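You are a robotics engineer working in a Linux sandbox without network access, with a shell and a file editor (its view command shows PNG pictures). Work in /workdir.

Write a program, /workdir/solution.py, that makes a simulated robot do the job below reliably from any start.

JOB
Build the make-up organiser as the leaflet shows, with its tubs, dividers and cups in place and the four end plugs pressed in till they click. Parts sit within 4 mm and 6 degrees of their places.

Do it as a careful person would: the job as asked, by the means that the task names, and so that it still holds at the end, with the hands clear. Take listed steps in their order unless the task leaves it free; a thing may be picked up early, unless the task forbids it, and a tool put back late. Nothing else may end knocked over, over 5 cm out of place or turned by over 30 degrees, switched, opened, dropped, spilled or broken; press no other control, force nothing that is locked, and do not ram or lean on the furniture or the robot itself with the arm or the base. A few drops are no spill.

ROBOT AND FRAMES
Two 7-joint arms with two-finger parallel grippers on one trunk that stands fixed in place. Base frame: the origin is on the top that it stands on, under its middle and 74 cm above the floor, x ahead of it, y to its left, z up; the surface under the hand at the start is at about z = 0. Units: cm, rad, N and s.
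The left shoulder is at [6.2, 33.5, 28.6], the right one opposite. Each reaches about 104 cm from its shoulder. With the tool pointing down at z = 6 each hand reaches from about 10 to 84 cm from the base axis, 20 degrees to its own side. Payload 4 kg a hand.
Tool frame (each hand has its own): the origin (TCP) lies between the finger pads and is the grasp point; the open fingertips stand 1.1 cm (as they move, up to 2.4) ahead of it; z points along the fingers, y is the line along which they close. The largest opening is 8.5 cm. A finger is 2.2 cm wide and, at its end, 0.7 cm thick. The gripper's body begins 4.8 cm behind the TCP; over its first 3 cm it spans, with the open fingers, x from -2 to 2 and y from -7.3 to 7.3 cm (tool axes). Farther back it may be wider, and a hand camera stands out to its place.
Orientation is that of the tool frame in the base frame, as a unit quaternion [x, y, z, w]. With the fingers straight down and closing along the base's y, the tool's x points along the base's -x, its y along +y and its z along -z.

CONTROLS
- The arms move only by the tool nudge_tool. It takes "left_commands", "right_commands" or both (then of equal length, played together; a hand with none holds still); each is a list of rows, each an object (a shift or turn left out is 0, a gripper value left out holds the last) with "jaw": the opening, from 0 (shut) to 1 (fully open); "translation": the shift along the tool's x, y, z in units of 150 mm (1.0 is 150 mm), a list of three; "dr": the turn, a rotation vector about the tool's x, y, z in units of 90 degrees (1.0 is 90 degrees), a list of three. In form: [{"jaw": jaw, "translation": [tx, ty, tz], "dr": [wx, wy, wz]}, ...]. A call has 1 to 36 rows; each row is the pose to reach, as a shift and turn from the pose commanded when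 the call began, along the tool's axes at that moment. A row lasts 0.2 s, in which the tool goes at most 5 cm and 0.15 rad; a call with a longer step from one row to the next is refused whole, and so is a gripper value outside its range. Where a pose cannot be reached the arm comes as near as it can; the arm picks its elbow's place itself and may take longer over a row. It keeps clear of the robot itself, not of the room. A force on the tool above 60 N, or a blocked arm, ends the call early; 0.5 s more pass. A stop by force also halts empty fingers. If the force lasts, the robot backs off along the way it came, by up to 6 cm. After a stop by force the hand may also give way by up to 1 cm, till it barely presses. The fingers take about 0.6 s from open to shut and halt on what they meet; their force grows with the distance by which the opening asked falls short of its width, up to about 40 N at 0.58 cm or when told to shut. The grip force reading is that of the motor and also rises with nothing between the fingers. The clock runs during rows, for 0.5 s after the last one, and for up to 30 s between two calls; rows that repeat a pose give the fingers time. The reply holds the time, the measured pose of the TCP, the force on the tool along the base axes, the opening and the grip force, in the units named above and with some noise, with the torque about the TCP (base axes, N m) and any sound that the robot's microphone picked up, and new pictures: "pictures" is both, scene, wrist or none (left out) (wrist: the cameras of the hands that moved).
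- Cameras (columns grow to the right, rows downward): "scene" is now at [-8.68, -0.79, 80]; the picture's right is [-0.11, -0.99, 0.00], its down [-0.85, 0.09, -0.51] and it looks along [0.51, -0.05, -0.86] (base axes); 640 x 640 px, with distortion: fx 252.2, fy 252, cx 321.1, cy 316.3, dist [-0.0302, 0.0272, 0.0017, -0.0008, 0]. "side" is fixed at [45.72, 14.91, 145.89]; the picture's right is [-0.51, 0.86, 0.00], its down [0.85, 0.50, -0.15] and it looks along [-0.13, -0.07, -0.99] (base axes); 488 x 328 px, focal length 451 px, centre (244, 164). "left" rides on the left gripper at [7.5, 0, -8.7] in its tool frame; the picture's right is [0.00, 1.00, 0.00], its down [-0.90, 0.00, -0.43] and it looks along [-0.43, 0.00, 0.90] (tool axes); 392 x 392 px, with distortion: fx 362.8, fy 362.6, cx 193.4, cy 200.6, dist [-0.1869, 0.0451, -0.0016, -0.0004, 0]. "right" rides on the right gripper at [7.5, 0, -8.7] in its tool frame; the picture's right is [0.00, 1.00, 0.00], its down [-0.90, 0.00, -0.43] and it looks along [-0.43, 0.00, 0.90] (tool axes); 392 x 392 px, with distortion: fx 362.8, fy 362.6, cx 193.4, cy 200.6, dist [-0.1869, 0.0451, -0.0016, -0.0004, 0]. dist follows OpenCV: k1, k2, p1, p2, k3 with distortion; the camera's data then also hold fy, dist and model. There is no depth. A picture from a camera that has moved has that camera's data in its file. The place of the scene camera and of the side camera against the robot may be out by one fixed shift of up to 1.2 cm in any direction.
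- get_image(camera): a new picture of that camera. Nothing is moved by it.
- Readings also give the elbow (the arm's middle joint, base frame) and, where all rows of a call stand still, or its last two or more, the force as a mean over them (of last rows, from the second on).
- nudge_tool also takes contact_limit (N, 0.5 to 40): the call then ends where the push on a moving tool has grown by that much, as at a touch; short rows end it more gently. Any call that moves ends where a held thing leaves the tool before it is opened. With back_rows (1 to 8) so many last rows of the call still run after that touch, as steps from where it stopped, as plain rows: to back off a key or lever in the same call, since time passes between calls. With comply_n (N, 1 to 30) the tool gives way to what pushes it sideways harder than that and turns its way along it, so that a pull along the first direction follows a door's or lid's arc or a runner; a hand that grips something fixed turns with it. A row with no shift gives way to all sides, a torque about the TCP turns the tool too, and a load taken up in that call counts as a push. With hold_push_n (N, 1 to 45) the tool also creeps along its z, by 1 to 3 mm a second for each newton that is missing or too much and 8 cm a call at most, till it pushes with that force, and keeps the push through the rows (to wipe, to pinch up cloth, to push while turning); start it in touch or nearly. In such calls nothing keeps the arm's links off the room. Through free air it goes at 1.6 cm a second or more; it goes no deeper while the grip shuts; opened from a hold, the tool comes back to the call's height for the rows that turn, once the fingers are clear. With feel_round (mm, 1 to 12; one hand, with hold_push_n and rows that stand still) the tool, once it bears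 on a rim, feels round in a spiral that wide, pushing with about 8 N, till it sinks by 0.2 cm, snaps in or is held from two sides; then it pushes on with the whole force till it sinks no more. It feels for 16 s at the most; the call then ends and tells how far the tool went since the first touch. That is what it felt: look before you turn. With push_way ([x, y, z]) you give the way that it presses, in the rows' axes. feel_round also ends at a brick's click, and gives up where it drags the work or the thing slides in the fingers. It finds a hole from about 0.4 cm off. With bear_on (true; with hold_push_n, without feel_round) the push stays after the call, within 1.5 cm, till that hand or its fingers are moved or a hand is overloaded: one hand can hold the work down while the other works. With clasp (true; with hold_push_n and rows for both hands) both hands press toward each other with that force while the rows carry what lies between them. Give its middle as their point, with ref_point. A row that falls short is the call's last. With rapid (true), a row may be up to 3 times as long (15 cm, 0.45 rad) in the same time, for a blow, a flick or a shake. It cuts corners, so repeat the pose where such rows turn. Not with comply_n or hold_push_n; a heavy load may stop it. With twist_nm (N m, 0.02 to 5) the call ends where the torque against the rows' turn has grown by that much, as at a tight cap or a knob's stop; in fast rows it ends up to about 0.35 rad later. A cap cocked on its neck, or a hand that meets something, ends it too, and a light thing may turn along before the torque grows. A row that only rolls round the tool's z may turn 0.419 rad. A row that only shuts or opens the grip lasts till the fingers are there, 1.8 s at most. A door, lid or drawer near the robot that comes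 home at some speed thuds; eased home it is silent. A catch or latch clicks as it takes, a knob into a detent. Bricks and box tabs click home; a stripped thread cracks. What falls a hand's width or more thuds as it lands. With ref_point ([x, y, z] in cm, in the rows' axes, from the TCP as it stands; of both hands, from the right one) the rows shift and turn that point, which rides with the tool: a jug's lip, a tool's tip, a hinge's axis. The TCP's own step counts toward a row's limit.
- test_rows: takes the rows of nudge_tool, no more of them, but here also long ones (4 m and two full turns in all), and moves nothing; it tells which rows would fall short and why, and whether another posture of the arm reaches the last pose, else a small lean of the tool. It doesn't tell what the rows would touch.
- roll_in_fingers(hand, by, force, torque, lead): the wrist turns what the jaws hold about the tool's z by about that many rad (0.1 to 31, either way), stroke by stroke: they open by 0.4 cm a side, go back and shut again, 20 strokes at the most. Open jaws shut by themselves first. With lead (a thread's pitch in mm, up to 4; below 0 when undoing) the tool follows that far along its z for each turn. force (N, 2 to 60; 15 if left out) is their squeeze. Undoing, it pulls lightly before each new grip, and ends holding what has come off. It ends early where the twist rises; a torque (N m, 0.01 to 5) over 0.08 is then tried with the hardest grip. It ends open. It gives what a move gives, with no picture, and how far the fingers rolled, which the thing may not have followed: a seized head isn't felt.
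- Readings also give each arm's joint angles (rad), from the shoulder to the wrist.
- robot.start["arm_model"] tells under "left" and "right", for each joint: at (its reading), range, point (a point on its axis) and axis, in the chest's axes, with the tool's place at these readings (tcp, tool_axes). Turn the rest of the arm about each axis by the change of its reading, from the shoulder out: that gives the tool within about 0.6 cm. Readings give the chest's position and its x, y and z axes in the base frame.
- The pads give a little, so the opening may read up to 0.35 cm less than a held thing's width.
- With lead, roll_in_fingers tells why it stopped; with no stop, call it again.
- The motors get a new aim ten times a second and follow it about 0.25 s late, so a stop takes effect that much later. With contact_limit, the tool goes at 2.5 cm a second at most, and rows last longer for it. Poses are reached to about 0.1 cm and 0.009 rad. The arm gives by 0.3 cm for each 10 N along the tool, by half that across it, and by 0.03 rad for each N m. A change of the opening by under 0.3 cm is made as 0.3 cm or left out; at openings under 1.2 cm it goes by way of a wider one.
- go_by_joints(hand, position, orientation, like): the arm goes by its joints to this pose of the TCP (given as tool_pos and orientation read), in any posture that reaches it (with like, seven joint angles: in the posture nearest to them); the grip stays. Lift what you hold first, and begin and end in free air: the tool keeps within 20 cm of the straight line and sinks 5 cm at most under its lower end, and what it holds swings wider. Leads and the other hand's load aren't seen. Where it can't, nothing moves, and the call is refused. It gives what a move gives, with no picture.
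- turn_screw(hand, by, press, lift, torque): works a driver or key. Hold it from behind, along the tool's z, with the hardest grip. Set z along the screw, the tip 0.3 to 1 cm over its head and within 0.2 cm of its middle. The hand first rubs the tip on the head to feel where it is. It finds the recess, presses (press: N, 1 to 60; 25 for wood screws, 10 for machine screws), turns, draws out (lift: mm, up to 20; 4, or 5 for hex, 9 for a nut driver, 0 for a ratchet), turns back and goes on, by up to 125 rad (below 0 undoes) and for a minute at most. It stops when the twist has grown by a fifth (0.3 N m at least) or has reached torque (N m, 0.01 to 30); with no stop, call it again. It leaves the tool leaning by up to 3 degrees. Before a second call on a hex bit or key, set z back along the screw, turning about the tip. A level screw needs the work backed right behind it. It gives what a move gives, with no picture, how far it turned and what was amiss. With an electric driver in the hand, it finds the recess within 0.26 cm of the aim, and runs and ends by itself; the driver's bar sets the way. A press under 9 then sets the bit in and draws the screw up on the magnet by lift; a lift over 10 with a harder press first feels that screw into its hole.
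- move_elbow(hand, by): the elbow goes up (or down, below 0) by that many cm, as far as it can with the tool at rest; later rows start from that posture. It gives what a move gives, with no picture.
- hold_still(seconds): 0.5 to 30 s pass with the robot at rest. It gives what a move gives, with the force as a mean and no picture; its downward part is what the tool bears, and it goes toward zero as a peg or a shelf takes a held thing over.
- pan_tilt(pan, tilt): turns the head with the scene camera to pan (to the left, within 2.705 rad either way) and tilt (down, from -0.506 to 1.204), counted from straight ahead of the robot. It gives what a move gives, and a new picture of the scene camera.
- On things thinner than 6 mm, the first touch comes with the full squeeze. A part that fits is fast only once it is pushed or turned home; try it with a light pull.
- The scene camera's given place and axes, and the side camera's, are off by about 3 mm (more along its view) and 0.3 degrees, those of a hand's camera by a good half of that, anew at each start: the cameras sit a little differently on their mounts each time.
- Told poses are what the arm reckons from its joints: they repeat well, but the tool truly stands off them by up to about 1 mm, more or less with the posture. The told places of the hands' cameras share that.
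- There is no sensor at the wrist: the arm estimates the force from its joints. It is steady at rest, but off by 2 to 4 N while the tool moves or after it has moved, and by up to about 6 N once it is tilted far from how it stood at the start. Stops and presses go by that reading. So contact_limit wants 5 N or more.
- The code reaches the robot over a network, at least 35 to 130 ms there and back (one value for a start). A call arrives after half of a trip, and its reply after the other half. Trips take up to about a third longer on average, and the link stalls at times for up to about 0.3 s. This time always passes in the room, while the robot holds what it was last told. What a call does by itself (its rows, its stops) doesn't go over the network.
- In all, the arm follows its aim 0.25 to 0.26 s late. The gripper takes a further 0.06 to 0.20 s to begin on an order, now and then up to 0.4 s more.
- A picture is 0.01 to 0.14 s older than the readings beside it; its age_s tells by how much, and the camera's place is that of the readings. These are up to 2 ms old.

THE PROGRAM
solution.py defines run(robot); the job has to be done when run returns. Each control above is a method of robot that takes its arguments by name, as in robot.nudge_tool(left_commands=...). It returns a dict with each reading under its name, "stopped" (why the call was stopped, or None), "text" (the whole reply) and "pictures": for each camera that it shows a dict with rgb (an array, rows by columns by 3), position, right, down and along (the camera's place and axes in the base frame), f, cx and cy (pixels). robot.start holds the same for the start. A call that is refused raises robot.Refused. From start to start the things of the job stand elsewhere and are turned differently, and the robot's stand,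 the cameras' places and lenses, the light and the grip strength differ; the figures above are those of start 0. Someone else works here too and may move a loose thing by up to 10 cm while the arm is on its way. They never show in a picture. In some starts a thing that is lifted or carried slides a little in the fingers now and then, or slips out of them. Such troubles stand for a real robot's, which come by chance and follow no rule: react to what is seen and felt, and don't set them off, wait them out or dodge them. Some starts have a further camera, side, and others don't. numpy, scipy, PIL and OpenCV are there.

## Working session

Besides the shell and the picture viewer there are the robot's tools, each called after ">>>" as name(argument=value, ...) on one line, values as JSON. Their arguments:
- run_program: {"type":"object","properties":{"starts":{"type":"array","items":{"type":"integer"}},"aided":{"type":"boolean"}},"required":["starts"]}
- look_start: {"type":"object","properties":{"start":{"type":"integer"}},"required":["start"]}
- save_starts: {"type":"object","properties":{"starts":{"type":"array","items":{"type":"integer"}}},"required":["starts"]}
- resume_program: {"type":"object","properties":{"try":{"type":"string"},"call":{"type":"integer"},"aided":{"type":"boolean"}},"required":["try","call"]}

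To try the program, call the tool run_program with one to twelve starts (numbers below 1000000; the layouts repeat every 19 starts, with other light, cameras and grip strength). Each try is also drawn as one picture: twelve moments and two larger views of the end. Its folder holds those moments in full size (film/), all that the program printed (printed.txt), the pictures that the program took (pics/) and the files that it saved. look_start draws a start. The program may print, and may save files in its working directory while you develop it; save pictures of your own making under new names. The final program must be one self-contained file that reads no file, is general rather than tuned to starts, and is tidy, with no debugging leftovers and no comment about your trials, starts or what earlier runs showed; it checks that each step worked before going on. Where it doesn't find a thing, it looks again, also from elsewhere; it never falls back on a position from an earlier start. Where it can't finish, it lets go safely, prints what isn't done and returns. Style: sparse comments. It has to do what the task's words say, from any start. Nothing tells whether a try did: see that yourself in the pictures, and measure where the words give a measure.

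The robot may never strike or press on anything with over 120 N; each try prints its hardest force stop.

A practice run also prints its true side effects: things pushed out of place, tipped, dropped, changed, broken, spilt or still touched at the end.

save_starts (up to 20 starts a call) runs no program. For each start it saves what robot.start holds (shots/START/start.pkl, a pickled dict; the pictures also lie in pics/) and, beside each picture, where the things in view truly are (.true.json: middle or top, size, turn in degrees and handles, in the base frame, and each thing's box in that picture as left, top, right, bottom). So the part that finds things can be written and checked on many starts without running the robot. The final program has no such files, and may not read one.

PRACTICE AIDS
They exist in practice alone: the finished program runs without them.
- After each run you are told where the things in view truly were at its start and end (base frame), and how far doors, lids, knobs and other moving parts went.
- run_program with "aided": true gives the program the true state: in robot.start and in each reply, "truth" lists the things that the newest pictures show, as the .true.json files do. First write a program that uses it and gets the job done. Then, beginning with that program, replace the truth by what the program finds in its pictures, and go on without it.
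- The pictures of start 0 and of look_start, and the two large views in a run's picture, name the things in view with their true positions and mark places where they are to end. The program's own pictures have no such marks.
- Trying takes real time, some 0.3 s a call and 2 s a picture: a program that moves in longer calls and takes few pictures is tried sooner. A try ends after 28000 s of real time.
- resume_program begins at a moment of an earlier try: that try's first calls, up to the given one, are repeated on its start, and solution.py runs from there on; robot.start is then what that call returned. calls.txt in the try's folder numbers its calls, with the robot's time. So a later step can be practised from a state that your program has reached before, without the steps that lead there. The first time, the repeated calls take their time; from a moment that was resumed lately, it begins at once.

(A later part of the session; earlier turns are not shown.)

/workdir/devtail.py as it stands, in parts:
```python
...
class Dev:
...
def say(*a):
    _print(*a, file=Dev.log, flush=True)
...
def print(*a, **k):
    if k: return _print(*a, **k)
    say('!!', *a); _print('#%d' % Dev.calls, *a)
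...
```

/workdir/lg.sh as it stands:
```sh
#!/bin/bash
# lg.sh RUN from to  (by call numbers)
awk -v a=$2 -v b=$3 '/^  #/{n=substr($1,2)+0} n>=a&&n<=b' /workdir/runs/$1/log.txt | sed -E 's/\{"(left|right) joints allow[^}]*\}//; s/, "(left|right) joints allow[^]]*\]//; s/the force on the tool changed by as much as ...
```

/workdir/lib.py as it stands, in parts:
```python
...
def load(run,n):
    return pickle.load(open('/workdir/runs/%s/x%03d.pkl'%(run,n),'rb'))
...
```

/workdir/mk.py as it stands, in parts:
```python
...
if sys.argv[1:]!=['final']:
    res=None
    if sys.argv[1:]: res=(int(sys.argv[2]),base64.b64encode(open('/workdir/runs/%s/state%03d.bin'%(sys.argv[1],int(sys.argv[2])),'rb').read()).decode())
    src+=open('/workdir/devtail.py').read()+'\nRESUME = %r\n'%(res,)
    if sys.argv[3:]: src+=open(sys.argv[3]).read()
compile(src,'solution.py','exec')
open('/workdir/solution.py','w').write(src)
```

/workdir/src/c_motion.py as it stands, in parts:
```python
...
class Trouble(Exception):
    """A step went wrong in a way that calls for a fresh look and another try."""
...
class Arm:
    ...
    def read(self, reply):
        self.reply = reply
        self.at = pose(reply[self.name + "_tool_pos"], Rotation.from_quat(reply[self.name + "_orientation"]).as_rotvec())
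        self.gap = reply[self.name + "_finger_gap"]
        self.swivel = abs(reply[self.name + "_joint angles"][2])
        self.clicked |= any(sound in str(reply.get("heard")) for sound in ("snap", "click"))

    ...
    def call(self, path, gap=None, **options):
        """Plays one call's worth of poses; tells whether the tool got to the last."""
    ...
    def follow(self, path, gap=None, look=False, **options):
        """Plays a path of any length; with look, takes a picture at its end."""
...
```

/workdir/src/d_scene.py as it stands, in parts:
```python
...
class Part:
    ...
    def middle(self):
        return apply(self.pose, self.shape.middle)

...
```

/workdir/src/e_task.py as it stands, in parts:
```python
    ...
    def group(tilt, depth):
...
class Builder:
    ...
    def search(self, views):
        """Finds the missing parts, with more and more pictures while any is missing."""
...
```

```bash
cd /workdir && ./lg.sh 018_start7 361 460 170 | grep -v '^ fit'
```

```text
 #361 1211/37s r n10 at [30.04 -23.03 34.99] F [-2. 2. .] gap 8.53 q3 -.3 
 found v349-361 on None: DOUBT MISSING []
== plug after call 361
 job left plu57[33.7 -3.3 1.2]/90 tilt 25 in part 115 open 4.2 pull_out
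 #362 1220/47s r n24 at [45.06 -42.95 31.94] F [. 2. 1.] gap 8.53 q3 .3 
 #363 1227/52s l n30 at [33.12 -6.48 15.25] F [-. 2. 1.] gap 8.48 q3 -.3 
 locate [.07 .08 -. ] [33.58 -4.45 1.21] .75
 #364 1231/55s l n18 at [33.45 -5.1 6.09] F [-. 2. 2.] gap 4.20 q3 -.3 
 locate [-.01 -.01 .06] [33.56 -4.46 1.28] .74
 #365 1234/57s l n10 {lim8} at [33.52 -5.09 2.73] F [1. 1. 1.] gap 4.20 q3 -.3 
 #366 1235/59s l n3 at [33.51 -5.09 2.73] F [1. 1. 1.] gap 2.44 q3 -.3 
 #367 1237/60s l n4 at [33.47 -5.14 4.89] F [-. 4. 1.] gap 2.44 q3 -.3 
 #368 1238/62s l n5 at [32.06 -6.49 4.93] F [2. 4. 1.] gap 2.44 q3 -.3 
 #369 1245/69s l n31 at [19.11 -10.07 3.83] F [. 1. .] gap 2.44 q3 -.2 
 grip [.64 .35 .08 -.09 .09] [-.06 .02 -.03]
 #370 1248/72s l n10 {lim5} at [19.2 -10.16 2.7 ] F [2. 2. 2.] gap 2.44 q3 -.2 {"row 9: touch"}
 #371 1249/73s l n3 at [19.2 -10.16 2.7 ] F [2. 2. 1.] gap 3.72 q3 -.2 
 #372 1251/74s l n4 at [19.19 -10.17 6.37] F [. 1. -.] gap 3.72 q3 -.2 
 #373 1257/79s l n28 at [45.31 42.9 31.8 ] F [1. . .] gap 3.72 q3 .2 
 #374 1264/84s r n30 at [22.68 -12.81 16.12] F [1. . .] gap 8.53 q3 -.4 
 #375 1266/86s r n9 at [20.48 -9.83 13.88] F [-. -1. 1.] gap 8.53 q3 -.5 
 #376 1273/90s r n30 at [14.57 -9.78 13.86] F [. -. 1.] gap 8.53 q3 -.1 
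 #377 1275/92s r n9 at [13.95 -9.82 13.85] F [-. 1. -.] gap 8.53 q3 -.1 
 #378 1280/96s r n22 at [17.18 -13.07 13.87] F [1. 1. -.] gap 8.53 q3 -.2 
 found v375-378 on None: plu65[17.3 -9.9 1.2]/90 DOUBT MISSING []
== plug after call 378
 job right plu65[17.3 -9.9 1.2]/90 tilt 15 in part 105 open 3.8 pick
 #379 1293/112s r n26 at [16.78 -9.77 12.9 ] F [-. -. 1.] gap 8.53 q3 .0 
 locate [.01 .03 -.01] [18.55 -10.02 1.17] .8
 #380 1296/114s r n9 at [17.84 -9.92 6.1 ] F [-2. . .] gap 3.84 q3 .0 
 locate [-.05 -. .02] [18.5 -10.02 1.19] .82
 #381 1299/116s r n10 {lim8} at [17.85 -9.9 2.74] F [-1. -. 2.] gap 3.84 q3 -.0 
 #382 1301/118s r n3 at [17.85 -9.91 2.74] F [-1. -. 2.] gap 2.44 q3 -.0 
 #383 1302/119s r n4 at [17.84 -9.95 4.95] F [-1. 1. -1.] gap 2.44 q3 -.0 
 #384 1307/125s r n22 at [39.63 -24.41 4.4 ] F [-. 2. 3.] gap 2.44 q3 .2 
 grip [.64 .11 .05 -.01 -.01] [-.13 -. .01]
 #385 1310/128s r n10 {lim5} at [39.77 -24.39 3.2 ] F [-1. -1. 3.] gap 2.44 q3 .2 {"row 9: touch"}
 #386 1311/129s r n3 at [39.77 -24.39 3.2 ] F [-1. -1. 3.] gap 3.72 q3 .2 
 #387 1313/130s r n4 at [39.77 -24.36 6.79] F [-. . -1.] gap 3.72 q3 .2 
 #388 1321/135s r n36 at [42.06 -26.16 12.93] F [-1. . -1.] gap 8.53 q3 -.5 
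 #389 1322/136s r n2 at [42.06 -26.17 12.94] F [-1. . -1.] gap 8.53 q3 -.5 
 #390 1328/141s r n30 at [36.47 -23.02 12.85] F [. . -1.] gap 8.53 q3 .2 
 #391 1331/143s r n9 at [35.92 -22.64 12.88] F [1. 1. -.] gap 8.53 q3 .3 
 #392 1336/147s r n22 at [40.73 -21.31 12.88] F [-2. . -1.] gap 8.53 q3 .7 
 found v389-392 on None: plu63[39.1 -24.4 1.7]/90 DOUBT MISSING []
== plug after call 392
 #393 1344/155s r n18 at [34.84 -3.95 32.08] F [1. . .] gap 8.53 q3 .5 
 job right plu63[39.1 -24.4 1.7]/90 tilt 0 in part 90 open 3.8 pick
 #394 1350/160s r n27 at [35.62 -24.39 12.87] F [1. . 1.] gap 8.53 q3 .4 
 locate [.02 .05 .01] [40.44 -24.35 1.69] .65
 #395 1353/162s r n9 at [37.93 -24.44 6.36] F [-. 1. 3.] gap 3.84 q3 .3 
 locate [-.02 -.04 .04] [40.43 -24.39 1.72] .72
 #396 1355/163s r n10 {lim8} at [37.99 -24.41 3.04] F [-3. -. 3.] gap 3.84 q3 .2 
 #397 1357/165s r n3 at [37.99 -24.41 3.04] F [-3. -. 3.] gap 2.44 q3 .2 
 #398 1359/166s r n4 at [37.96 -24.33 5.29] F [-1. 2. -.] gap 2.44 q3 .3 
 #399 1366/177s r n36 at [37.24 -2.44 23.79] F [4. -3. 1.] gap 2.44 q3 .1 
 #400 1368/179s r n2 at [37.24 -2.44 23.81] F [4. -3. 1.] gap 2.44 q3 .1 
 grip [.78 .14 .17 .23 -.01] [.02 .02 .08]
 #401 1372/189s r n19 {lim10} at [37.26 -2.46 21.94] F [1. -4. -3.] gap 2.44 q3 .1 {"row 17: touch"}
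 #402 1373/193s r n5 {'hold_push_n': 10} at [37.27 -2.46 21.81] F [2. -4. 9.] gap 2.44 q3 .1 
 pushed [-.03 .01 .48]
 #403 1376/197s r n3 at [37.27 -2.47 21.86] F [2. -3. -3.] gap 3.79 q3 .1 
 #404 1378/199s r n8 at [37.31 -2.47 27.85] F [4. -5. -1.] gap 3.79 q3 .1 
 #405 1378/199s r n1 at [37.32 -2.46 28.34] F [3. -4. -2.] gap 3.79 q3 .1 
 #406 1383/202s r n15 at [37.14 -1.31 28.28] F [1. . .] gap 8.53 q3 .2 
 seated [-.1 -.02 .55] .87
!! calls 406 real 203 s
```

```bash
cd /workdir && for r in runs/01[1-5]_*; do python - "$r" <<'EOF'
import sys,re
L=open(sys.argv[1]+'/log.txt').read().split('\n')
for i,l in enumerate(L):
    if 'left the' in l and l.startswith('  #'):
        job=[x for x in L[:i] if x.startswith('   job')][-1]
        n=re.search(r' n(\d+)',l).group(1); row=re.search(r'row (\d+)',l)
        print(sys.argv[1][5:],job[7:60],'| n',n,'row',row and row.group(1),re.search(r'at \[[^]]*\]',l).group(0))
EOF
done; grep -h "isn't where" runs/014_*/log.txt runs/015_*/log.txt | sort | uniq -c
```

```text
011_start0 left grooved shelf [51.54 29.69  0.31] tilt 0 seat (0 | n 36 row 7 at [51.39 32.6  15.72]
014_start2 left gro66[42.4 55.1  1.9] tilt 1 in part 0 | n 36 row 10 at [41.99 53.32 14.3 ]
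014_start3 right rin77[ 46.  -33.8   1.9] tilt 2 in part 0 | n 33 row 4 at [ 45.2  -38.97  13.54]
014_start4 left gro65[38.9 34.4  2.2] tilt 15 in part 15 | n 34 row 1 at [45.29 34.79  7.28]
014_start4 left plu78[34.3 15.7  1.8] tilt 15 in part 15 | n 20 row 12 at [28.32  7.51 25.1 ]
014_start5 right pos69[ 27.  -32.2   4.7] tilt 25 in part 25 | n 24 row 6 at [ 27.43 -27.44  11.6 ]
014_start5 left plu82[35.1 22.5  1.9] tilt 15 in part 15 | n 4 row 4 at [36.01 22.57  6.72]
015_start12 left pos71[27.3 40.   4.7] tilt 25 in part 25 | n 36 row 21 at [35.21 20.92 12.74]
015_start13 right plu69[ 39.4 -36.2   1.7] tilt 15 in part 15 | n 18 row 5 at [47.67 17.94 24.65]
015_start13 right plu69[ 39.4 -36.2   1.7] tilt 15 in part 15 | n 32 row 6 at [47.61 15.82 24.98]
015_start14 right tub72[ 28.6 -36.3   2.5] tilt 15 in part 15 | n 34 row 26 at [43.03 -4.34  8.04]
015_start14 right pos70[ 24.1 -10.8   4.7] tilt 15 in part 15 | n 24 row 16 at [43.39  1.62 19.76]
015_start17 right tub80[ 24.6 -32.8   2.5] tilt 35 in part 35 | n 35 row 4 at [ 25.49 -35.82  13.99]
     11 !! Trouble: the grooved shelf isn't where it was.
      3 !! Trouble: the plug isn't where it was.
      3 !! Trouble: the post isn't where it was.
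     10 !! Trouble: the ringed shelf isn't where it was.
```

```bash
cd /workdir && cat > chaos.py <<'EOF'

CHAOS = {"tub": .2, "post": .1, "grooved shelf": .25, "ringed shelf": .25, "divider": .35, "plug": .22, "cup": .35}
_go = Arm.go
def _chaos_go(self, path, gap=None, look=False):
    who = [sys._getframe(i).f_code.co_name for i in range(1, 6)]
    if self.load and who[0] == 'reach' and 'seat_part' in who + [sys._getframe(6).f_code.co_name] and not getattr(self.load, 'done', 0):
        rng = np.random.default_rng(int(abs(self.robot.start['left_tool_pos'][0] * 1000 + self.robot.start['right_tool_pos'][1] * 1e5)) + int(self.load.middle[0] * 7) * 1000)
        self.load.done = 1
        Dev.dropped = getattr(Dev, 'dropped', [])
        if rng.random() < CHAOS[self.load.kind] and self.load.kind not in Dev.dropped[-1:]:
            n = max(1, int(len(path) * rng.uniform(0, 0.9)))
            self.follow(path[:n]); self.call((path[n:n + 3] + [path[n]] * 3)[:3], self.gap + 1.5)
            say('!! CHAOS dropped', self.load.kind, 'at', self.at[:3, 3]); Dev.dropped.append(self.load.kind); self.load = None
            raise Trouble("the part slipped out of the fingers")
    return _go(self, path, gap, look)
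Arm.go = _chaos_go
EOF
python - <<'EOF'
s=open('/workdir/mk.py').read()
s=s.replace("    if sys.argv[1:]: res=","    if sys.argv[1:]==['chaos']: sys.argv[1:]=[]; extra=open('/workdir/chaos.py').read()\n    if sys.argv[1:]: res=").replace("    res=None\n","    res=None; extra=''\n").replace("compile(src","    src+=extra\ncompile(src")
open('/workdir/mk.py','w').write(s)
EOF
cat mk.py; python mk.py chaos; rm -rf src_v4; cp -r src src_v4
```

```text
"""mk.py [final] | [RUN CALL [experiment.py]]"""
import sys,glob,base64
src=''.join(open(f).read() for f in sorted(glob.glob('/workdir/src/*.py')))
if sys.argv[1:]!=['final']:
    res=None; extra=''
    if sys.argv[1:]==['chaos']: sys.argv[1:]=[]; extra=open('/workdir/chaos.py').read()
    if sys.argv[1:]: res=(int(sys.argv[2]),base64.b64encode(open('/workdir/runs/%s/state%03d.bin'%(sys.argv[1],int(sys.argv[2])),'rb').read()).decode())
    src+=open('/workdir/devtail.py').read()+'\nRESUME = %r\n'%(res,)
    if sys.argv[3:]: src+=open(sys.argv[3]).read()
    src+=extra
compile(src,'solution.py','exec')
open('/workdir/solution.py','w').write(src)
```

>>> run_program(starts=[19,20,21,22,23,24,25,26,27,28,29,36], aided=true)

```text
start 19: the program ran to its end; ended at 1209 s after 362 calls; force stops 0; side effects: none; picture: runs/019_start19/film.png
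truly, at the start (base frame, cm): rack base middle [31.6, -8.3, 1.3], turned 10.0 degrees; grooved shelf middle [51.6, 29.5, 2.0], turned -8.0 degrees; ringed shelf middle [45.4, -40.7, 2.2], turned -94.0 degrees; rack post middle [27.5, 22.1, 4.8], turned -90.0 degrees; rack post middle [27.5, 26.9, 4.8], turned -90.0 degrees; rack post middle [33.1, 22.2, 4.8], turned -90.0 degrees; rack post middle [33.1, 27.0, 4.8], turned -90.0 degrees; little tub middle [30.2, 33.6, 2.5], turned -90.0 degrees; brush cup middle [47.9, 10.3, 3.5], turned -90.0 degrees; shelf divider middle [30.3, 16.4, 2.6], turned -90.0 degrees; rack post middle [27.3, -35.2, 4.8], turned -93.0 degrees; rack post middle [27.0, -40.0, 4.8], turned -93.0 degrees; rack post middle [32.9, -35.5, 4.8], turned -93.0 degrees; rack post middle [32.6, -40.3, 4.8], turned -93.0 degrees; little tub middle [29.4, -46.8, 2.5], turned -94.0 degrees; brush cup middle [48.3, -24.5, 3.5], turned -94.0 degrees
truly, at the end (base frame, cm): rack base middle [31.6, -7.9, 1.3], turned 10.0 degrees; grooved shelf middle [31.6, -7.9, 9.6], turned -170.0 degrees; ringed shelf middle [31.6, -7.9, 18.5], turned 10.0 degrees; rack post middle [42.1, -11.4, 5.1], turned -133.0 degrees; rack post middle [42.2, -11.4, 13.9], turned -71.0 degrees; rack post middle [40.3, -1.0, 5.1], turned -142.0 degrees; rack post middle [21.0, -4.4, 5.1], turned -96.0 degrees; little tub middle [27.5, -8.6, 2.8], turned -170.0 degrees; brush cup middle [35.8, -7.2, 21.6], turned -166.0 degrees; shelf divider middle [35.0, -7.4, 11.8], turned -170.0 degrees; rack post middle [22.9, -14.8, 13.9], turned -97.0 degrees; rack post middle [21.1, -4.4, 13.9], turned -53.0 degrees; rack post middle [22.8, -14.8, 5.1], turned -99.0 degrees; rack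 post middle [40.4, -1.0, 13.9], turned 53.0 degrees; little tub middle [35.5, -7.1, 2.8], turned 10.0 degrees; brush cup middle [27.6, -8.7, 21.6], turned -50.0 degrees
#176 Trouble: the part slipped out of the fingers.
#319 Trouble: the part slipped out of the fingers.
#362 The organiser is built.
#362 calls 362 real 1573 s

start 20: the program ran to its end; ended at 1385 s after 375 calls; force stops 0; side effects: mr plug0 is still touched; picture: runs/019_start20/film.png
truly, at the start (base frame, cm): rack base middle [40.4, 9.2, 1.3], turned -84.0 degrees; grooved shelf middle [40.7, 46.5, 2.2], turned -90.0 degrees; ringed shelf middle [40.7, -25.5, 2.2], turned -90.0 degrees; rack post middle [23.2, 42.3, 4.8], turned -90.0 degrees; rack post middle [23.2, 47.1, 4.8], turned -90.0 degrees; rack post middle [28.8, 42.3, 4.8], turned -90.0 degrees; rack post middle [28.8, 47.1, 4.8], turned -90.0 degrees; little tub middle [26.0, 53.7, 2.5], turned -90.0 degrees; brush cup middle [45.2, 29.4, 3.5], turned 176.0 degrees; shelf divider middle [26.0, 36.5, 2.6], turned -90.0 degrees; rack post middle [23.2, -21.3, 4.8], turned -90.0 degrees; rack post middle [23.2, -26.1, 4.8], turned -90.0 degrees; rack post middle [28.8, -21.3, 4.8], turned -90.0 degrees; rack post middle [28.8, -26.1, 4.8], turned -90.0 degrees; little tub middle [26.0, -32.7, 2.5], turned -90.0 degrees; brush cup middle [43.5, -9.3, 3.5], turned -90.0 degrees
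truly, at the end (base frame, cm): rack base middle [40.1, 9.2, 1.3], turned -84.0 degrees; grooved shelf middle [40.2, 9.2, 9.6], turned -84.0 degrees; ringed shelf middle [40.2, 9.2, 18.5], turned 96.0 degrees; rack post middle [35.9, -1.1, 13.9], turned 124.0 degrees; rack post middle [44.4, 19.5, 13.9], turned -67.0 degrees; rack post middle [33.9, 18.4, 5.1], turned 169.0 degrees; rack post middle [33.9, 18.4, 13.9], turned 171.0 degrees; little tub middle [40.5, 5.1, 2.8], turned 96.0 degrees; brush cup middle [45.2, 29.4, 3.5], turned 177.0 degrees; shelf divider middle [40.6, 5.8, 11.8], turned 96.0 degrees; rack post middle [35.9, -1.1, 5.1], turned -139.0 degrees; rack post middle [46.5, 0.0, 13.9], turned -6.0 degrees; rack post middle [44.4, 19.5, 5.1], turned 7.0 degrees; little tub middle [39.6, 13.2, 2.8], turned 96.0 degrees; brush cup middle [43.5, -9.3, 3.5], turned -90.0 degrees; shelf divider middle [39.8, 12.6, 11.8], turned 96.0 degrees
#258 Trouble: the plug isn't where it was.
#284 Trouble: the part slipped out of the fingers.
#347 Trouble: the right arm was held up: stopped in row 24 (right hand): the arm was blocked (upper arm on something outside); the commanded pose is now the measured one.
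#351 Trouble: the right arm was held up: stopped in row 3 (right hand): the arm was blocked (upper arm on something outside); the commanded pose is now the measured one.
#355 Trouble: the right arm was held up: stopped in row 19 (right hand): the arm was blocked (upper arm on something outside); the commanded pose is now the measured one.
#359 Trouble: the right arm was held up: stopped in row 19 (right hand): the arm was blocked (upper arm on something outside); the commanded pose is now the measured one.
#363 Trouble: the right arm was held up: stopped in row 19 (right hand): the arm was blocked (upper arm on something outside); the commanded pose is now the measured one.
#367 Trouble: the right arm was held up: stopped in row 19 (right hand): the arm was blocked (upper arm on something outside); the commanded pose is now the measured one.
#371 Trouble: the right arm was held up: stopped in row 19 (right hand): the arm was blocked (upper arm on something outside); the commanded pose is now the measured one.
#375 Trouble: the right arm was held up: stopped in row 19 (right hand): the arm was blocked (upper arm on something outside); the commanded pose is now the measured one.
#375 Not done: 2 x cup, 2 x plug
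#375 calls 375 real 1645 s

start 21: the program ran to its end; ended at 948 s after 241 calls; force stops 0; side effects: none; picture: runs/019_start21/film.png
truly, at the start (base frame, cm): rack base middle [29.7, 9.1, 1.3], turned 32.0 degrees; grooved shelf middle [42.3, 55.1, 2.0], turned 171.0 degrees; ringed shelf middle [44.0, -29.3, 2.0], turned 41.0 degrees; rack post middle [20.0, 42.6, 4.8], turned -91.0 degrees; rack post middle [20.0, 47.4, 4.8], turned -91.0 degrees; rack post middle [25.6, 42.6, 4.8], turned -91.0 degrees; rack post middle [25.6, 47.4, 4.8], turned -91.0 degrees; little tub middle [22.9, 54.0, 2.5], turned -91.0 degrees; brush cup middle [41.8, 30.2, 3.5], turned 120.0 degrees; shelf divider middle [22.7, 36.8, 2.6], turned -91.0 degrees; rack post middle [18.9, -21.0, 4.8], turned -91.0 degrees; rack post middle [18.8, -25.8, 4.8], turned -91.0 degrees; rack post middle [24.5, -21.1, 4.8], turned -91.0 degrees; rack post middle [24.4, -25.9, 4.8], turned -91.0 degrees; little tub middle [21.5, -32.5, 2.5], turned -91.0 degrees; brush cup middle [40.7, -12.0, 3.5], turned 77.0 degrees
truly, at the end (base frame, cm): rack base middle [29.7, 9.1, 1.3], turned 32.0 degrees; grooved shelf middle [29.9, 10.9, 10.3], turned 37.0 degrees; ringed shelf middle [44.0, -29.3, 2.0], turned 41.0 degrees; rack post middle [20.0, 42.6, 4.8], turned -91.0 degrees; rack post middle [20.0, 47.4, 4.8], turned -91.0 degrees; rack post middle [24.3, -0.6, 5.1], turned 155.0 degrees; rack post middle [25.6, 47.4, 4.8], turned -91.0 degrees; little tub middle [26.2, 7.0, 2.8], turned -148.0 degrees; brush cup middle [41.8, 30.2, 3.5], turned 120.0 degrees; shelf divider middle [22.7, 36.8, 2.6], turned -91.0 degrees; rack post middle [40.8, 9.9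, 5.1], turned 140.0 degrees; rack post middle [18.8, -25.8, 4.8], turned -91.0 degrees; rack post middle [18.6, 8.4, 5.1], turned -135.0 degrees; little tub middle [33.0, 11.4, 2.8], turned -148.0 degrees; brush cup middle [40.7, -12.0, 3.5], turned 77.0 degrees; shelf divider middle [21.8, -15.3, 2.6], turned -91.0 degrees
#150 Trouble: the part slipped out of the fingers.
#173 Trouble: the organiser isn't where it was.
#189 Trouble: the organiser isn't where it was.
#206 Trouble: the organiser isn't where it was.
#223 Trouble: the organiser isn't where it was.
#240 Trouble: the organiser isn't where it was.
#241 Not done: 1 x ringed shelf, 1 x grooved shelf, 2 x cup, 2 x divider, 4 x post, 4 x plug
#241 calls 241 real 1124 s

start 22: the program ran to its end; ended at 927 s after 248 calls; force stops 0; side effects: none; picture: runs/019_start22/film.png
truly, at the start (base frame, cm): rack base middle [34.4, 4.9, 1.3], turned 4.0 degrees; grooved shelf middle [40.7, 36.5, 2.2], turned -90.0 degrees; ringed shelf middle [45.9, -33.7, 2.0], turned -3.0 degrees; rack post middle [23.2, 32.3, 4.8], turned -90.0 degrees; rack post middle [23.2, 37.1, 4.8], turned -90.0 degrees; rack post middle [28.8, 32.3, 4.8], turned -90.0 degrees; rack post middle [28.8, 37.1, 4.8], turned -90.0 degrees; little tub middle [26.0, 43.7, 2.5], turned -90.0 degrees; brush cup middle [44.3, 19.5, 3.5], turned 77.0 degrees; shelf divider middle [26.0, 26.5, 2.6], turned -90.0 degrees; rack post middle [21.7, -29.0, 4.8], turned -90.0 degrees; rack post middle [21.7, -33.8, 4.8], turned -90.0 degrees; rack post middle [27.3, -28.9, 4.8], turned -90.0 degrees; rack post middle [27.3, -33.7, 4.8], turned -90.0 degrees; little tub middle [24.5, -40.4, 2.5], turned -90.0 degrees;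 brush cup middle [41.9, -16.9, 3.5], turned -90.0 degrees
truly, at the end (base frame, cm): rack base middle [34.4, 5.1, 1.3], turned 4.0 degrees; grooved shelf middle [34.4, 5.0, 9.6], turned -176.0 degrees; ringed shelf middle [45.9, -33.7, 2.0], turned -3.0 degrees; rack post middle [23.2, 32.3, 4.8], turned -90.0 degrees; rack post middle [23.2, 37.1, 4.8], turned -90.0 degrees; rack post middle [43.8, 11.0, 5.1], turned 32.0 degrees; rack post middle [44.5, 0.4, 5.1], turned 108.0 degrees; little tub middle [38.4, 5.4, 2.8], turned -176.0 degrees; brush cup middle [44.3, 19.5, 3.5], turned 77.0 degrees; shelf divider middle [37.8, 5.3, 11.8], turned 4.0 degrees; rack post middle [21.7, -29.0, 4.8], turned -90.0 degrees; rack post middle [21.7, -33.8, 4.8], turned -90.0 degrees; rack post middle [24.3, 9.7, 5.1], turned -136.0 degrees; rack post middle [25.0, -0.9, 5.1], turned -135.0 degrees; little tub middle [30.3, 4.9, 2.8], turned 4.0 degrees; brush cup middle [41.9, -16.9, 3.5], turned -90.0 degrees
#56 Trouble: the part slipped out of the fingers.
#166 Trouble: the part slipped out of the fingers.
#198 Trouble: the fingers missed the divider.
#217 Trouble: the fingers met something at the divider.
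#232 Trouble: no divider can be taken up.
#246 Trouble: no divider can be taken up.
#248 Not done: 1 x ringed shelf, 2 x cup, 1 x divider, 4 x post, 4 x plug
#248 calls 248 real 1136 s

start 23: the program ran to its end; ended at 1371 s after 321 calls; force stops 0; side effects: none; picture: runs/019_start23/film.png
truly, at the start (base frame, cm): rack base middle [34.2, -2.4, 1.3], turned 177.0 degrees; grooved shelf middle [39.0, 34.4, 2.2], turned -90.0 degrees; ringed shelf middle [44.2, -37.3, 2.0], turned 14.0 degrees; rack post middle [21.5, 30.3, 4.8], turned -90.0 degrees; rack post middle [21.5, 35.1, 4.8], turned -90.0 degrees; rack post middle [27.1, 30.3, 4.8], turned -90.0 degrees; rack post middle [27.1, 35.1, 4.8], turned -90.0 degrees; little tub middle [24.4, 41.7, 2.5], turned -90.0 degrees; brush cup middle [41.7, 18.2, 3.5], turned -90.0 degrees; shelf divider middle [24.3, 24.5, 2.6], turned -90.0 degrees; rack post middle [21.6, -31.9, 4.8], turned -88.0 degrees; rack post middle [21.8, -36.7, 4.8], turned -88.0 degrees; rack post middle [27.2, -31.7, 4.8], turned -88.0 degrees; rack post middle [27.4, -36.5, 4.8], turned -88.0 degrees; little tub middle [24.8, -43.2, 2.5], turned -88.0 degrees; brush cup middle [40.7, -18.3, 3.5], turned -167.0 degrees
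truly, at the end (base frame, cm): rack base middle [34.3, -2.5, 1.3], turned 177.0 degrees; grooved shelf middle [39.0, 34.4, 2.2], turned -90.0 degrees; ringed shelf middle [44.2, -37.3, 2.0], turned 14.0 degrees; rack post middle [21.1, 30.4, 4.8], turned -89.0 degrees; rack post middle [21.5, 35.1, 4.8], turned -90.0 degrees; rack post middle [27.3, 30.6, 4.8], turned -88.0 degrees; rack post middle [27.1, 35.1, 4.8], turned -90.0 degrees; little tub middle [26.1, 27.6, 6.9], turned -73.0 degrees; brush cup middle [41.7, 18.2, 3.5], turned -90.0 degrees; shelf divider middle [24.3, 24.3, 2.6], turned -90.0 degrees; rack post middle [21.6, -31.9, 4.8], turned -88.0 degrees; rack post middle [21.8, -36.7, 4.8], turned -88.0 degrees; rack post middle [27.2, -31.7, 4.8], turned -88.0 degrees; rack post middle [27.4, -36.5, 4.8], turned -88.0 degrees; little tub middle [30.3, -2.3, 2.8], turned -3.0 degrees; brush cup middle [40.7, -18.3, 3.5], turned -167.0 degrees
#52 Trouble: the part slipped out of the fingers.
#118 Trouble: no tub is to be found.
#162 Trouble: no tub is to be found.
#201 Trouble: no tub is to be found.
#241 Trouble: no tub is to be found.
#280 Trouble: no tub is to be found.
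#320 Trouble: no tub is to be found.
#321 Not done: 1 x ringed shelf, 1 x grooved shelf, 1 x tub, 2 x cup, 2 x divider, 8 x post, 4 x plug
#321 calls 321 real 1450 s

start 24: the program ran to its end; ended at 1329 s after 393 calls; force stops 0; side effects: none; picture: runs/019_start24/film.png
truly, at the start (base frame, cm): rack base middle [36.4, 3.9, 1.3], turned 14.0 degrees; grooved shelf middle [49.4, 46.3, 2.0], turned 20.0 degrees; ringed shelf middle [44.8, -37.5, 2.0], turned 100.0 degrees; rack post middle [27.9, 36.1, 4.8], turned -89.0 degrees; rack post middle [27.8, 40.9, 4.8], turned -89.0 degrees; rack post middle [33.5, 36.1, 4.8], turned -89.0 degrees; rack post middle [33.4, 40.9, 4.8], turned -89.0 degrees; little tub middle [30.6, 47.5, 2.5], turned -89.0 degrees; brush cup middle [45.8, 24.4, 3.5], turned -10.0 degrees; shelf divider middle [30.7, 30.3, 2.6], turned -89.0 degrees; rack post middle [27.2, -27.4, 4.8], turned -93.0 degrees; rack post middle [26.9, -32.2, 4.8], turned -93.0 degrees; rack post middle [32.8, -27.7, 4.8], turned -93.0 degrees; rack post middle [32.5, -32.5, 4.8], turned -93.0 degrees; little tub middle [29.4, -39.0, 2.5], turned -93.0 degrees; brush cup middle [48.1, -16.5, 3.5], turned -93.0 degrees
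truly, at the end (base frame, cm): rack base middle [36.4, 4.0, 1.3], turned 14.0 degrees; grooved shelf middle [36.4, 4.0, 9.6], turned 14.0 degrees; ringed shelf middle [36.4, 4.0, 18.5], turned -166.0 degrees; rack post middle [25.6, 6.7, 13.9], turned -167.0 degrees; rack post middle [47.2, 1.3, 13.9], turned 107.0 degrees; rack post middle [44.6, 11.6, 5.1], turned -167.0 degrees; rack post middle [44.6, 11.5, 13.9], turned 110.0 degrees; little tub middle [32.4, 3.0, 2.8], turned -166.0 degrees; brush cup middle [40.5, 5.0, 21.6], turned -52.0 degrees; shelf divider middle [33.1, 3.2, 11.8], turned -166.0 degrees; rack post middle [28.2, -3.6, 5.1], turned -175.0 degrees; rack post middle [28.2, -3.6, 13.9], turned -119.0 degrees; rack post middle [25.6, 6.7, 5.1], turned -119.0 degrees; little tub middle [40.3, 5.1, 2.8], turned 14.0 degrees; brush cup middle [32.3, 3.0, 21.6], turned -151.0 degrees; shelf divider middle [39.7, 4.8, 11.8], turned -166.0 degrees
#126 Trouble: the part slipped out of the fingers.
#303 Trouble: the part slipped out of the fingers.
#346 Trouble: the part slipped out of the fingers.
#393 The organiser is built.
#393 calls 393 real 1576 s

start 25: the program ran to its end; ended at 1603 s after 455 calls; force stops 0; side effects: none; picture: runs/019_start25/film.png
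truly, at the start (base frame, cm): rack base middle [33.6, 5.8, 1.3], turned -89.0 degrees; grooved shelf middle [40.9, 44.1, 2.0], turned 118.0 degrees; ringed shelf middle [35.0, -35.7, 2.0], turned -93.0 degrees; rack post middle [17.4, 37.1, 4.8], turned -92.0 degrees; rack post middle [17.6, 41.9, 4.8], turned -92.0 degrees; rack post middle [23.0, 36.9, 4.8], turned -92.0 degrees; rack post middle [23.2, 41.7, 4.8], turned -92.0 degrees; little tub middle [20.7, 48.4, 2.5], turned -92.0 degrees; brush cup middle [37.2, 24.3, 3.5], turned -92.0 degrees; shelf divider middle [20.0, 31.2, 2.6], turned -92.0 degrees; rack post middle [18.2, -26.3, 4.8], turned -90.0 degrees; rack post middle [18.2, -31.1, 4.8], turned -90.0 degrees; rack post middle [23.8, -26.3, 4.8], turned -90.0 degrees; rack post middle [23.8, -31.1, 4.8], turned -90.0 degrees; little tub middle [21.0, -37.7, 2.5], turned -90.0 degrees; brush cup middle [38.5, -14.3, 3.5], turned -90.0 degrees
truly, at the end (base frame, cm): rack base middle [33.6, 5.7, 1.3], turned -88.0 degrees; grooved shelf middle [33.6, 5.7, 9.6], turned 92.0 degrees; ringed shelf middle [33.5, 5.7, 18.5], turned 92.0 degrees; rack post middle [28.5, -4.2, 13.9], turned -59.0 degrees; rack post middle [38.6, 15.7, 13.9], turned 98.0 degrees; rack post middle [28.0, 15.4, 13.9], turned 154.0 degrees; rack post middle [38.6, 15.6, 5.1], turned 105.0 degrees; little tub middle [33.6, 9.7, 2.8], turned 92.0 degrees; brush cup middle [33.6, 1.5, 21.6], turned -10.0 degrees; shelf divider middle [33.6, 9.2, 11.8], turned -88.0 degrees; rack post middle [39.1, -4.0, 5.1], turned -42.0 degrees; rack post middle [39.1, -3.9, 13.9], turned 18.0 degrees; rack post middle [28.0, 15.3, 5.1], turned -138.0 degrees; rack post middle [28.5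, -4.3, 5.1], turned -143.0 degrees; little tub middle [33.6, 1.6, 2.8], turned -88.0 degrees; brush cup middle [33.4, 10.0, 21.6], turned -149.0 degrees
#210 Trouble: the part slipped out of the fingers.
#283 Trouble: the part slipped out of the fingers.
#304 Trouble: the plug isn't where it was.
#380 Trouble: the part slipped out of the fingers.
#413 Trouble: the cup sits askew in the fingers.
#455 The organiser is built.
#455 calls 455 real 2040 s

start 26: the program ran to its end; ended at 773 s after 207 calls; force stops 0; side effects: none; picture: runs/019_start26/film.png
truly, at the start (base frame, cm): rack base middle [33.2, 9.4, 1.3], turned -98.0 degrees; grooved shelf middle [45.7, 46.5, 2.2], turned -90.0 degrees; ringed shelf middle [47.9, -31.2, 2.0], turned 127.0 degrees; rack post middle [28.2, 42.3, 4.8], turned -90.0 degrees; rack post middle [28.2, 47.1, 4.8], turned -90.0 degrees; rack post middle [33.8, 42.3, 4.8], turned -90.0 degrees; rack post middle [33.8, 47.1, 4.8], turned -90.0 degrees; little tub middle [31.0, 53.7, 2.5], turned -90.0 degrees; brush cup middle [48.5, 30.3, 3.5], turned -90.0 degrees; shelf divider middle [31.0, 36.5, 2.6], turned -90.0 degrees; rack post middle [26.3, -21.3, 4.8], turned -97.0 degrees; rack post middle [25.7, -26.1, 4.8], turned -97.0 degrees; rack post middle [31.8, -22.0, 4.8], turned -97.0 degrees; rack post middle [31.2, -26.8, 4.8], turned -97.0 degrees; little tub middle [27.6, -33.0, 2.5], turned -97.0 degrees; brush cup middle [44.3, -10.7, 3.5], turned -36.0 degrees
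truly, at the end (base frame, cm): rack base middle [33.1, 9.2, 1.3], turned -98.0 degrees; grooved shelf middle [33.2, 9.2, 9.6], turned -98.0 degrees; ringed shelf middle [47.9, -31.2, 2.0], turned 127.0 degrees; rack post middle [26.6, 0.2, 5.1], turned 131.0 degrees; rack post middle [28.2, 47.1, 4.8], turned -90.0 degrees; rack post middle [39.7, 18.2, 5.1], turned 142.0 degrees; rack post middle [37.1, -1.2, 5.1], turned 129.0 degrees; little tub middle [33.7, 13.2, 2.8], turned -98.0 degrees; brush cup middle [48.5, 30.3, 3.5], turned -90.0 degrees; shelf divider middle [31.9, 33.2, 1.1], turned -95.0 degrees; rack post middle [26.3, -21.3, 4.8], turned -97.0 degrees; rack post middle [25.7, -26.1, 4.8], turned -97.0 degrees; rack post middle [31.2, -26.8, 4.8], turned -97.0 degrees; little tub middle [32.6, 5.2, 2.8], turned -98.0 degrees; brush cup middle [44.3, -10.7, 3.5], turned -36.0 degrees; shelf divider middle [33.7, 12.6, 11.8], turned -98.0 degrees
#134 Trouble: the part slipped out of the fingers.
#161 Trouble: no divider can be taken up.
#175 Trouble: no divider can be taken up.
#191 Trouble: no divider can be taken up.
#205 Trouble: no divider can be taken up.
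#207 Not done: 1 x ringed shelf, 2 x cup, 1 x divider, 4 x post, 4 x plug
#207 calls 207 real 1001 s

start 27: the program ran to its end; ended at 1493 s after 374 calls; force stops 0; side effects: none; picture: runs/019_start27/film.png
truly, at the start (base frame, cm): rack base middle [24.3, -2.8, 1.3], turned 145.0 degrees; grooved shelf middle [43.5, 33.9, 2.0], turned -17.0 degrees; ringed shelf middle [40.0, -49.4, 2.0], turned -127.0 degrees; rack post middle [18.2, 27.3, 4.8], turned -90.0 degrees; rack post middle [18.2, 32.1, 4.8], turned -90.0 degrees; rack post middle [23.8, 27.3, 4.8], turned -90.0 degrees; rack post middle [23.8, 32.1, 4.8], turned -90.0 degrees; little tub middle [21.0, 38.7, 2.5], turned -90.0 degrees; brush cup middle [38.5, 15.3, 3.5], turned -90.0 degrees; shelf divider middle [21.0, 21.5, 2.6], turned -90.0 degrees; rack post middle [18.2, -36.3, 4.8], turned -90.0 degrees; rack post middle [18.2, -41.1, 4.8], turned -90.0 degrees; rack post middle [23.8, -36.3, 4.8], turned -90.0 degrees; rack post middle [23.8, -41.1, 4.8], turned -90.0 degrees; little tub middle [21.0, -47.7, 2.5], turned -90.0 degrees; brush cup middle [34.1, -26.6, 3.5], turned 28.0 degrees
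truly, at the end (base frame, cm): rack base middle [24.3, -3.0, 1.3], turned 145.0 degrees; grooved shelf middle [28.9, 4.0, 6.7], turned -29.0 degrees; ringed shelf middle [40.0, -49.4, 2.0], turned -127.0 degrees; rack post middle [29.3, -13.0, 5.1], turned -12.0 degrees; rack post middle [18.2, 32.1, 4.8], turned -90.0 degrees; rack post middle [13.3, -1.7, 5.1], turned -65.0 degrees; rack post middle [19.2, 6.8, 5.1], turned -141.0 degrees; little tub middle [21.0, -0.7, 2.8], turned -35.0 degrees; brush cup middle [38.5, 15.3, 3.5], turned -90.0 degrees; shelf divider middle [21.0, 21.5, 2.6], turned -90.0 degrees; rack post middle [18.2, -36.3, 4.8], turned -90.0 degrees; rack post middle [18.2, -41.1, 4.8], turned -90.0 degrees; rack post middle [35.3, -4.4, 5.1], turned -44.0 degrees; rack post middle [23.8, -41.1, 4.8], turned -90.0 degrees; little tub middle [27.6, -5.4, 2.8], turned -35.0 degrees; brush cup middle [34.1, -26.6, 3.5], turned 28.0 degrees
#78 Trouble: the tub doesn't go into its place.
#166 Trouble: the part slipped out of the fingers.
#206 Trouble: no grooved shelf is to be found.
#253 Trouble: no grooved shelf is to be found.
#294 Trouble: no grooved shelf is to be found.
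#333 Trouble: no grooved shelf is to be found.
#373 Trouble: no grooved shelf is to be found.
#374 Not done: 1 x ringed shelf, 1 x grooved shelf, 2 x cup, 2 x divider, 4 x post, 4 x plug
#374 calls 374 real 1598 s

start 28: the program ran to its end; ended at 1328 s after 373 calls; force stops 0; side effects: none; picture: runs/019_start28/film.png
truly, at the start (base frame, cm): rack base middle [35.6, 5.6, 1.3], turned 158.0 degrees; grooved shelf middle [46.8, 37.7, 2.0], turned -177.0 degrees; ringed shelf middle [46.1, -30.0, 2.0], turned -34.0 degrees; rack post middle [23.2, 37.3, 4.8], turned -90.0 degrees; rack post middle [23.2, 42.1, 4.8], turned -90.0 degrees; rack post middle [28.8, 37.3, 4.8], turned -90.0 degrees; rack post middle [28.8, 42.1, 4.8], turned -90.0 degrees; little tub middle [26.0, 48.7, 2.5], turned -90.0 degrees; brush cup middle [43.5, 25.3, 3.5], turned -90.0 degrees; shelf divider middle [26.0, 31.5, 2.6], turned -90.0 degrees; rack post middle [23.2, -26.3, 4.8], turned -90.0 degrees; rack post middle [23.2, -31.1, 4.8], turned -90.0 degrees; rack post middle [28.8, -26.3, 4.8], turned -90.0 degrees; rack post middle [28.8, -31.1, 4.8], turned -90.0 degrees; little tub middle [26.0, -37.7, 2.5], turned -90.0 degrees; brush cup middle [43.5, -14.3, 3.5], turned -90.0 degrees
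truly, at the end (base frame, cm): rack base middle [35.4, 5.5, 1.3], turned 157.0 degrees; grooved shelf middle [35.5, 5.5, 9.6], turned 157.0 degrees; ringed shelf middle [35.5, 5.5, 18.5], turned -22.0 degrees; rack post middle [42.5, -3.2, 13.9], turned -46.0 degrees; rack post middle [28.5, 14.1, 13.9], turned -154.0 degrees; rack post middle [46.5, 6.6, 5.1], turned 61.0 degrees; rack post middle [24.4, 4.3, 13.9], turned -165.0 degrees; little tub middle [39.2, 3.9, 2.8], turned 158.0 degrees; brush cup middle [39.4, 3.9, 21.6], turned 32.0 degrees; shelf divider middle [38.6, 4.2, 11.8], turned 157.0 degrees; rack post middle [42.5, -3.2, 5.1], turned -64.0 degrees; rack post middle [46.6, 6.6, 13.9], turned 23.0 degrees; rack post middle [24.4, 4.3, 5.1], turned -111.0 degrees; rack post middle [28.4, 14.1, 5.1], turned -82.0 degrees; little tub middle [31.7, 6.9, 2.8], turned -23.0 degrees; brush cup middle [31.6, 7.1, 21.6], turned -51.0 degrees
#135 Trouble: the part slipped out of the fingers.
#237 Trouble: the part slipped out of the fingers.
#373 The organiser is built.
#373 calls 373 real 1641 s

start 29: the program ran to its end; ended at 2520 s after 665 calls; force stops 0; side effects: none; picture: runs/019_start29/film.png
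truly, at the start (base frame, cm): rack base middle [35.9, 6.9, 1.3], turned -1.0 degrees; grooved shelf middle [44.2, 41.0, 2.0], turned -82.0 degrees; ringed shelf middle [43.5, -37.2, 2.0], turned -8.0 degrees; rack post middle [20.0, 32.1, 4.8], turned -91.0 degrees; rack post middle [20.1, 36.9, 4.8], turned -91.0 degrees; rack post middle [25.6, 32.0, 4.8], turned -91.0 degrees; rack post middle [25.7, 36.8, 4.8], turned -91.0 degrees; little tub middle [23.0, 43.4, 2.5], turned -91.0 degrees; brush cup middle [40.1, 19.7, 3.5], turned -91.0 degrees; shelf divider middle [22.7, 26.2, 2.6], turned -91.0 degrees; rack post middle [22.4, -29.9, 4.8], turned -93.0 degrees; rack post middle [22.2, -34.7, 4.8], turned -93.0 degrees; rack post middle [28.0, -30.1, 4.8], turned -93.0 degrees; rack post middle [27.8, -34.9, 4.8], turned -93.0 degrees; little tub middle [24.7, -41.4, 2.5], turned -93.0 degrees; brush cup middle [39.0, -20.4, 3.5], turned -152.0 degrees
truly, at the end (base frame, cm): rack base middle [35.9, 7.0, 1.3], turned -1.0 degrees; grooved shelf middle [35.9, 7.0, 9.6], turned 179.0 degrees; ringed shelf middle [35.9, 7.1, 18.5], turned -1.0 degrees; rack post middle [26.2, 12.5, 13.9], turned -76.0 degrees; rack post middle [26.0, 1.9, 13.9], turned 3.0 degrees; rack post middle [26.0, 1.9, 5.1], turned -109.0 degrees; rack post middle [45.8, 12.2, 13.9], turned 137.0 degrees; little tub middle [40.0, 7.0, 2.8], turned 179.0 degrees; brush cup middle [40.1, 6.9, 21.6], turned 12.0 degrees; shelf divider middle [39.3, 6.9, 11.8], turned 179.0 degrees; rack post middle [26.2, 12.5, 5.1], turned 176.0 degrees; little tub middle [31.9, 7.1, 2.8], turned -1.0 degrees; brush cup middle [31.8, 7.1, 21.6], turned -151.0 degrees; shelf divider middle [32.5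, 7.1, 11.8], turned -1.0 degrees; end plug middle [26.1, 1.9, 20.2], turned -26.0 degrees; end plug middle [45.7, 1.6, 20.2], turned 71.0 degrees
#173 Trouble: the part slipped out of the fingers.
#202 Trouble: the part slipped out of the fingers.
#250 Trouble: the part slipped out of the fingers.
#319 Trouble: the part slipped out of the fingers.
#386 Trouble: the part slipped out of the fingers.
#447 Trouble: the fingers met something at the plug.
#508 Trouble: the part slipped out of the fingers.
#572 Trouble: the cup doesn't go into its place.
#613 Trouble: the cup doesn't sit in its place.
#665 The organiser is built.
#665 calls 665 real 2992 s

start 36: the program ran to its end; ended at 1511 s after 439 calls; force stops 0; side effects: none; picture: runs/019_start36/film.png
truly, at the start (base frame, cm): rack base middle [35.3, 8.2, 1.3], turned 12.0 degrees; grooved shelf middle [42.8, 54.6, 2.0], turned 179.0 degrees; ringed shelf middle [48.2, -23.9, 2.0], turned 17.0 degrees; rack post middle [22.2, 40.0, 4.8], turned -87.0 degrees; rack post middle [21.9, 44.8, 4.8], turned -87.0 degrees; rack post middle [27.8, 40.3, 4.8], turned -87.0 degrees; rack post middle [27.5, 45.1, 4.8], turned -87.0 degrees; little tub middle [24.4, 51.5, 2.5], turned -87.0 degrees; brush cup middle [43.1, 29.1, 3.5], turned -87.0 degrees; shelf divider middle [25.3, 34.3, 2.6], turned -87.0 degrees; rack post middle [21.4, -21.5, 4.8], turned -89.0 degrees; rack post middle [21.5, -26.3, 4.8], turned -89.0 degrees; rack post middle [27.0, -21.4, 4.8], turned -89.0 degrees; rack post middle [27.1, -26.2, 4.8], turned -89.0 degrees; little tub middle [24.5, -32.9, 2.5], turned -89.0 degrees; brush cup middle [41.4, -9.1, 3.5], turned -89.0 degrees
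truly, at the end (base frame, cm): rack base middle [35.4, 8.3, 1.3], turned 12.0 degrees; grooved shelf middle [35.4, 8.3, 9.6], turned 12.0 degrees; ringed shelf middle [35.4, 8.3, 18.5], turned 12.0 degrees; rack post middle [27.0, 1.0, 13.9], turned -92.0 degrees; rack post middle [24.7, 11.4, 13.9], turned 132.0 degrees; rack post middle [26.9, 1.0, 5.1], turned -111.0 degrees; rack post middle [43.9, 15.6, 13.9], turned 180.0 degrees; little tub middle [31.4, 7.4, 2.8], turned -168.0 degrees; brush cup middle [39.6, 9.2, 21.6], turned 59.0 degrees; shelf divider middle [32.1, 7.5, 11.8], turned -168.0 degrees; rack post middle [46.1, 5.2, 5.1], turned -95.0 degrees; rack post middle [46.1, 5.2, 13.9], turned 44.0 degrees; rack post middle [43.8, 15.5, 5.1], turned 30.0 degrees; rack post middle [24.7, 11.4, 5.1], turned 153.0 degrees; little tub middle [39.3, 9.2, 2.8], turned 12.0 degrees; brush cup middle [31.4, 7.5, 21.6], turned 102.0 degrees
#91 Trouble: the part slipped out of the fingers.
#125 Trouble: the part slipped out of the fingers.
#203 Trouble: the part slipped out of the fingers.
#224 Trouble: the fingers missed the divider.
#258 Trouble: the part slipped out of the fingers.
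#439 The organiser is built.
#439 calls 439 real 1841 s
```

```bash
cd /workdir; for s in 19 20 21 22 23 24 25 26 27 28 29 36; do echo "--- $s"; ./lg.sh 019_start$s 0 9999 130| awk '/^ #/{n=$1} /CHAOS|left the/{print n,$0}' | sed -E 's/^(#[0-9]+) +#.*left the.*/\1 REAL SLIP/'; done
cat > ends.py <<'EOF'
import sys,cv2,glob,numpy as np
ims=[]
for r in sys.argv[1:]:
    f=sorted(glob.glob(f'runs/{r}/film/*')); print(r,[x.split('/')[-1] for x in f[-3:]])
EOF
python ends.py 019_start21; ls runs/019_start21/pics | tail -3
```

```text
--- 19
#176 !! CHAOS dropped post at [28.51 25.41 12.75]
#319 !! CHAOS dropped cup at [42.39 -16.23 29.45]
--- 20
#284 !! CHAOS dropped plug at [23.83 28.92 22.72]
--- 21
#150 !! CHAOS dropped grooved shelf at [33.12 4.17 16.01]
--- 22
#56 !! CHAOS dropped tub at [27.44 44.86 15.68]
#166 !! CHAOS dropped divider at [28.38 -7.89 18.49]
--- 23
#52 !! CHAOS dropped tub at [28.28 26.55 15.44]
--- 24
#126 !! CHAOS dropped grooved shelf at [49.37 33.32 15.53]
#303 !! CHAOS dropped plug at [30.07 19.54 15.71]
#346 REAL SLIP
--- 25
#210 REAL SLIP
#283 !! CHAOS dropped plug at [34.59 -5.92 26.44]
#380 !! CHAOS dropped cup at [34.55 7.02 32.6 ]
--- 26
#134 !! CHAOS dropped divider at [32.41 27.15 12.52]
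--- 27
#166 !! CHAOS dropped grooved shelf at [28.61 3.64 15.96]
--- 28
#135 !! CHAOS dropped divider at [28.93 29.89 8.93]
#237 !! CHAOS dropped plug at [26.76 -7.2 14.96]
--- 29
#173 !! CHAOS dropped divider at [39.19 4.23 18.4 ]
#202 REAL SLIP
#250 !! CHAOS dropped post at [24.62 21.44 13.63]
#319 !! CHAOS dropped plug at [36.09 -6.18 18.78]
#386 REAL SLIP
#508 !! CHAOS dropped cup at [39.29 -12.85 18.19]
--- 36
#91 !! CHAOS dropped post at [31.32 -10.53 13.78]
#125 REAL SLIP
#203 !! CHAOS dropped divider at [27.23 29.19 10.28]
#258 !! CHAOS dropped post at [44.08 15.16 20.71]
019_start21 ['09_651s.png', '10_808s.png', '11_948s.png']
282_right.png
284_left.json
284_left.png
```

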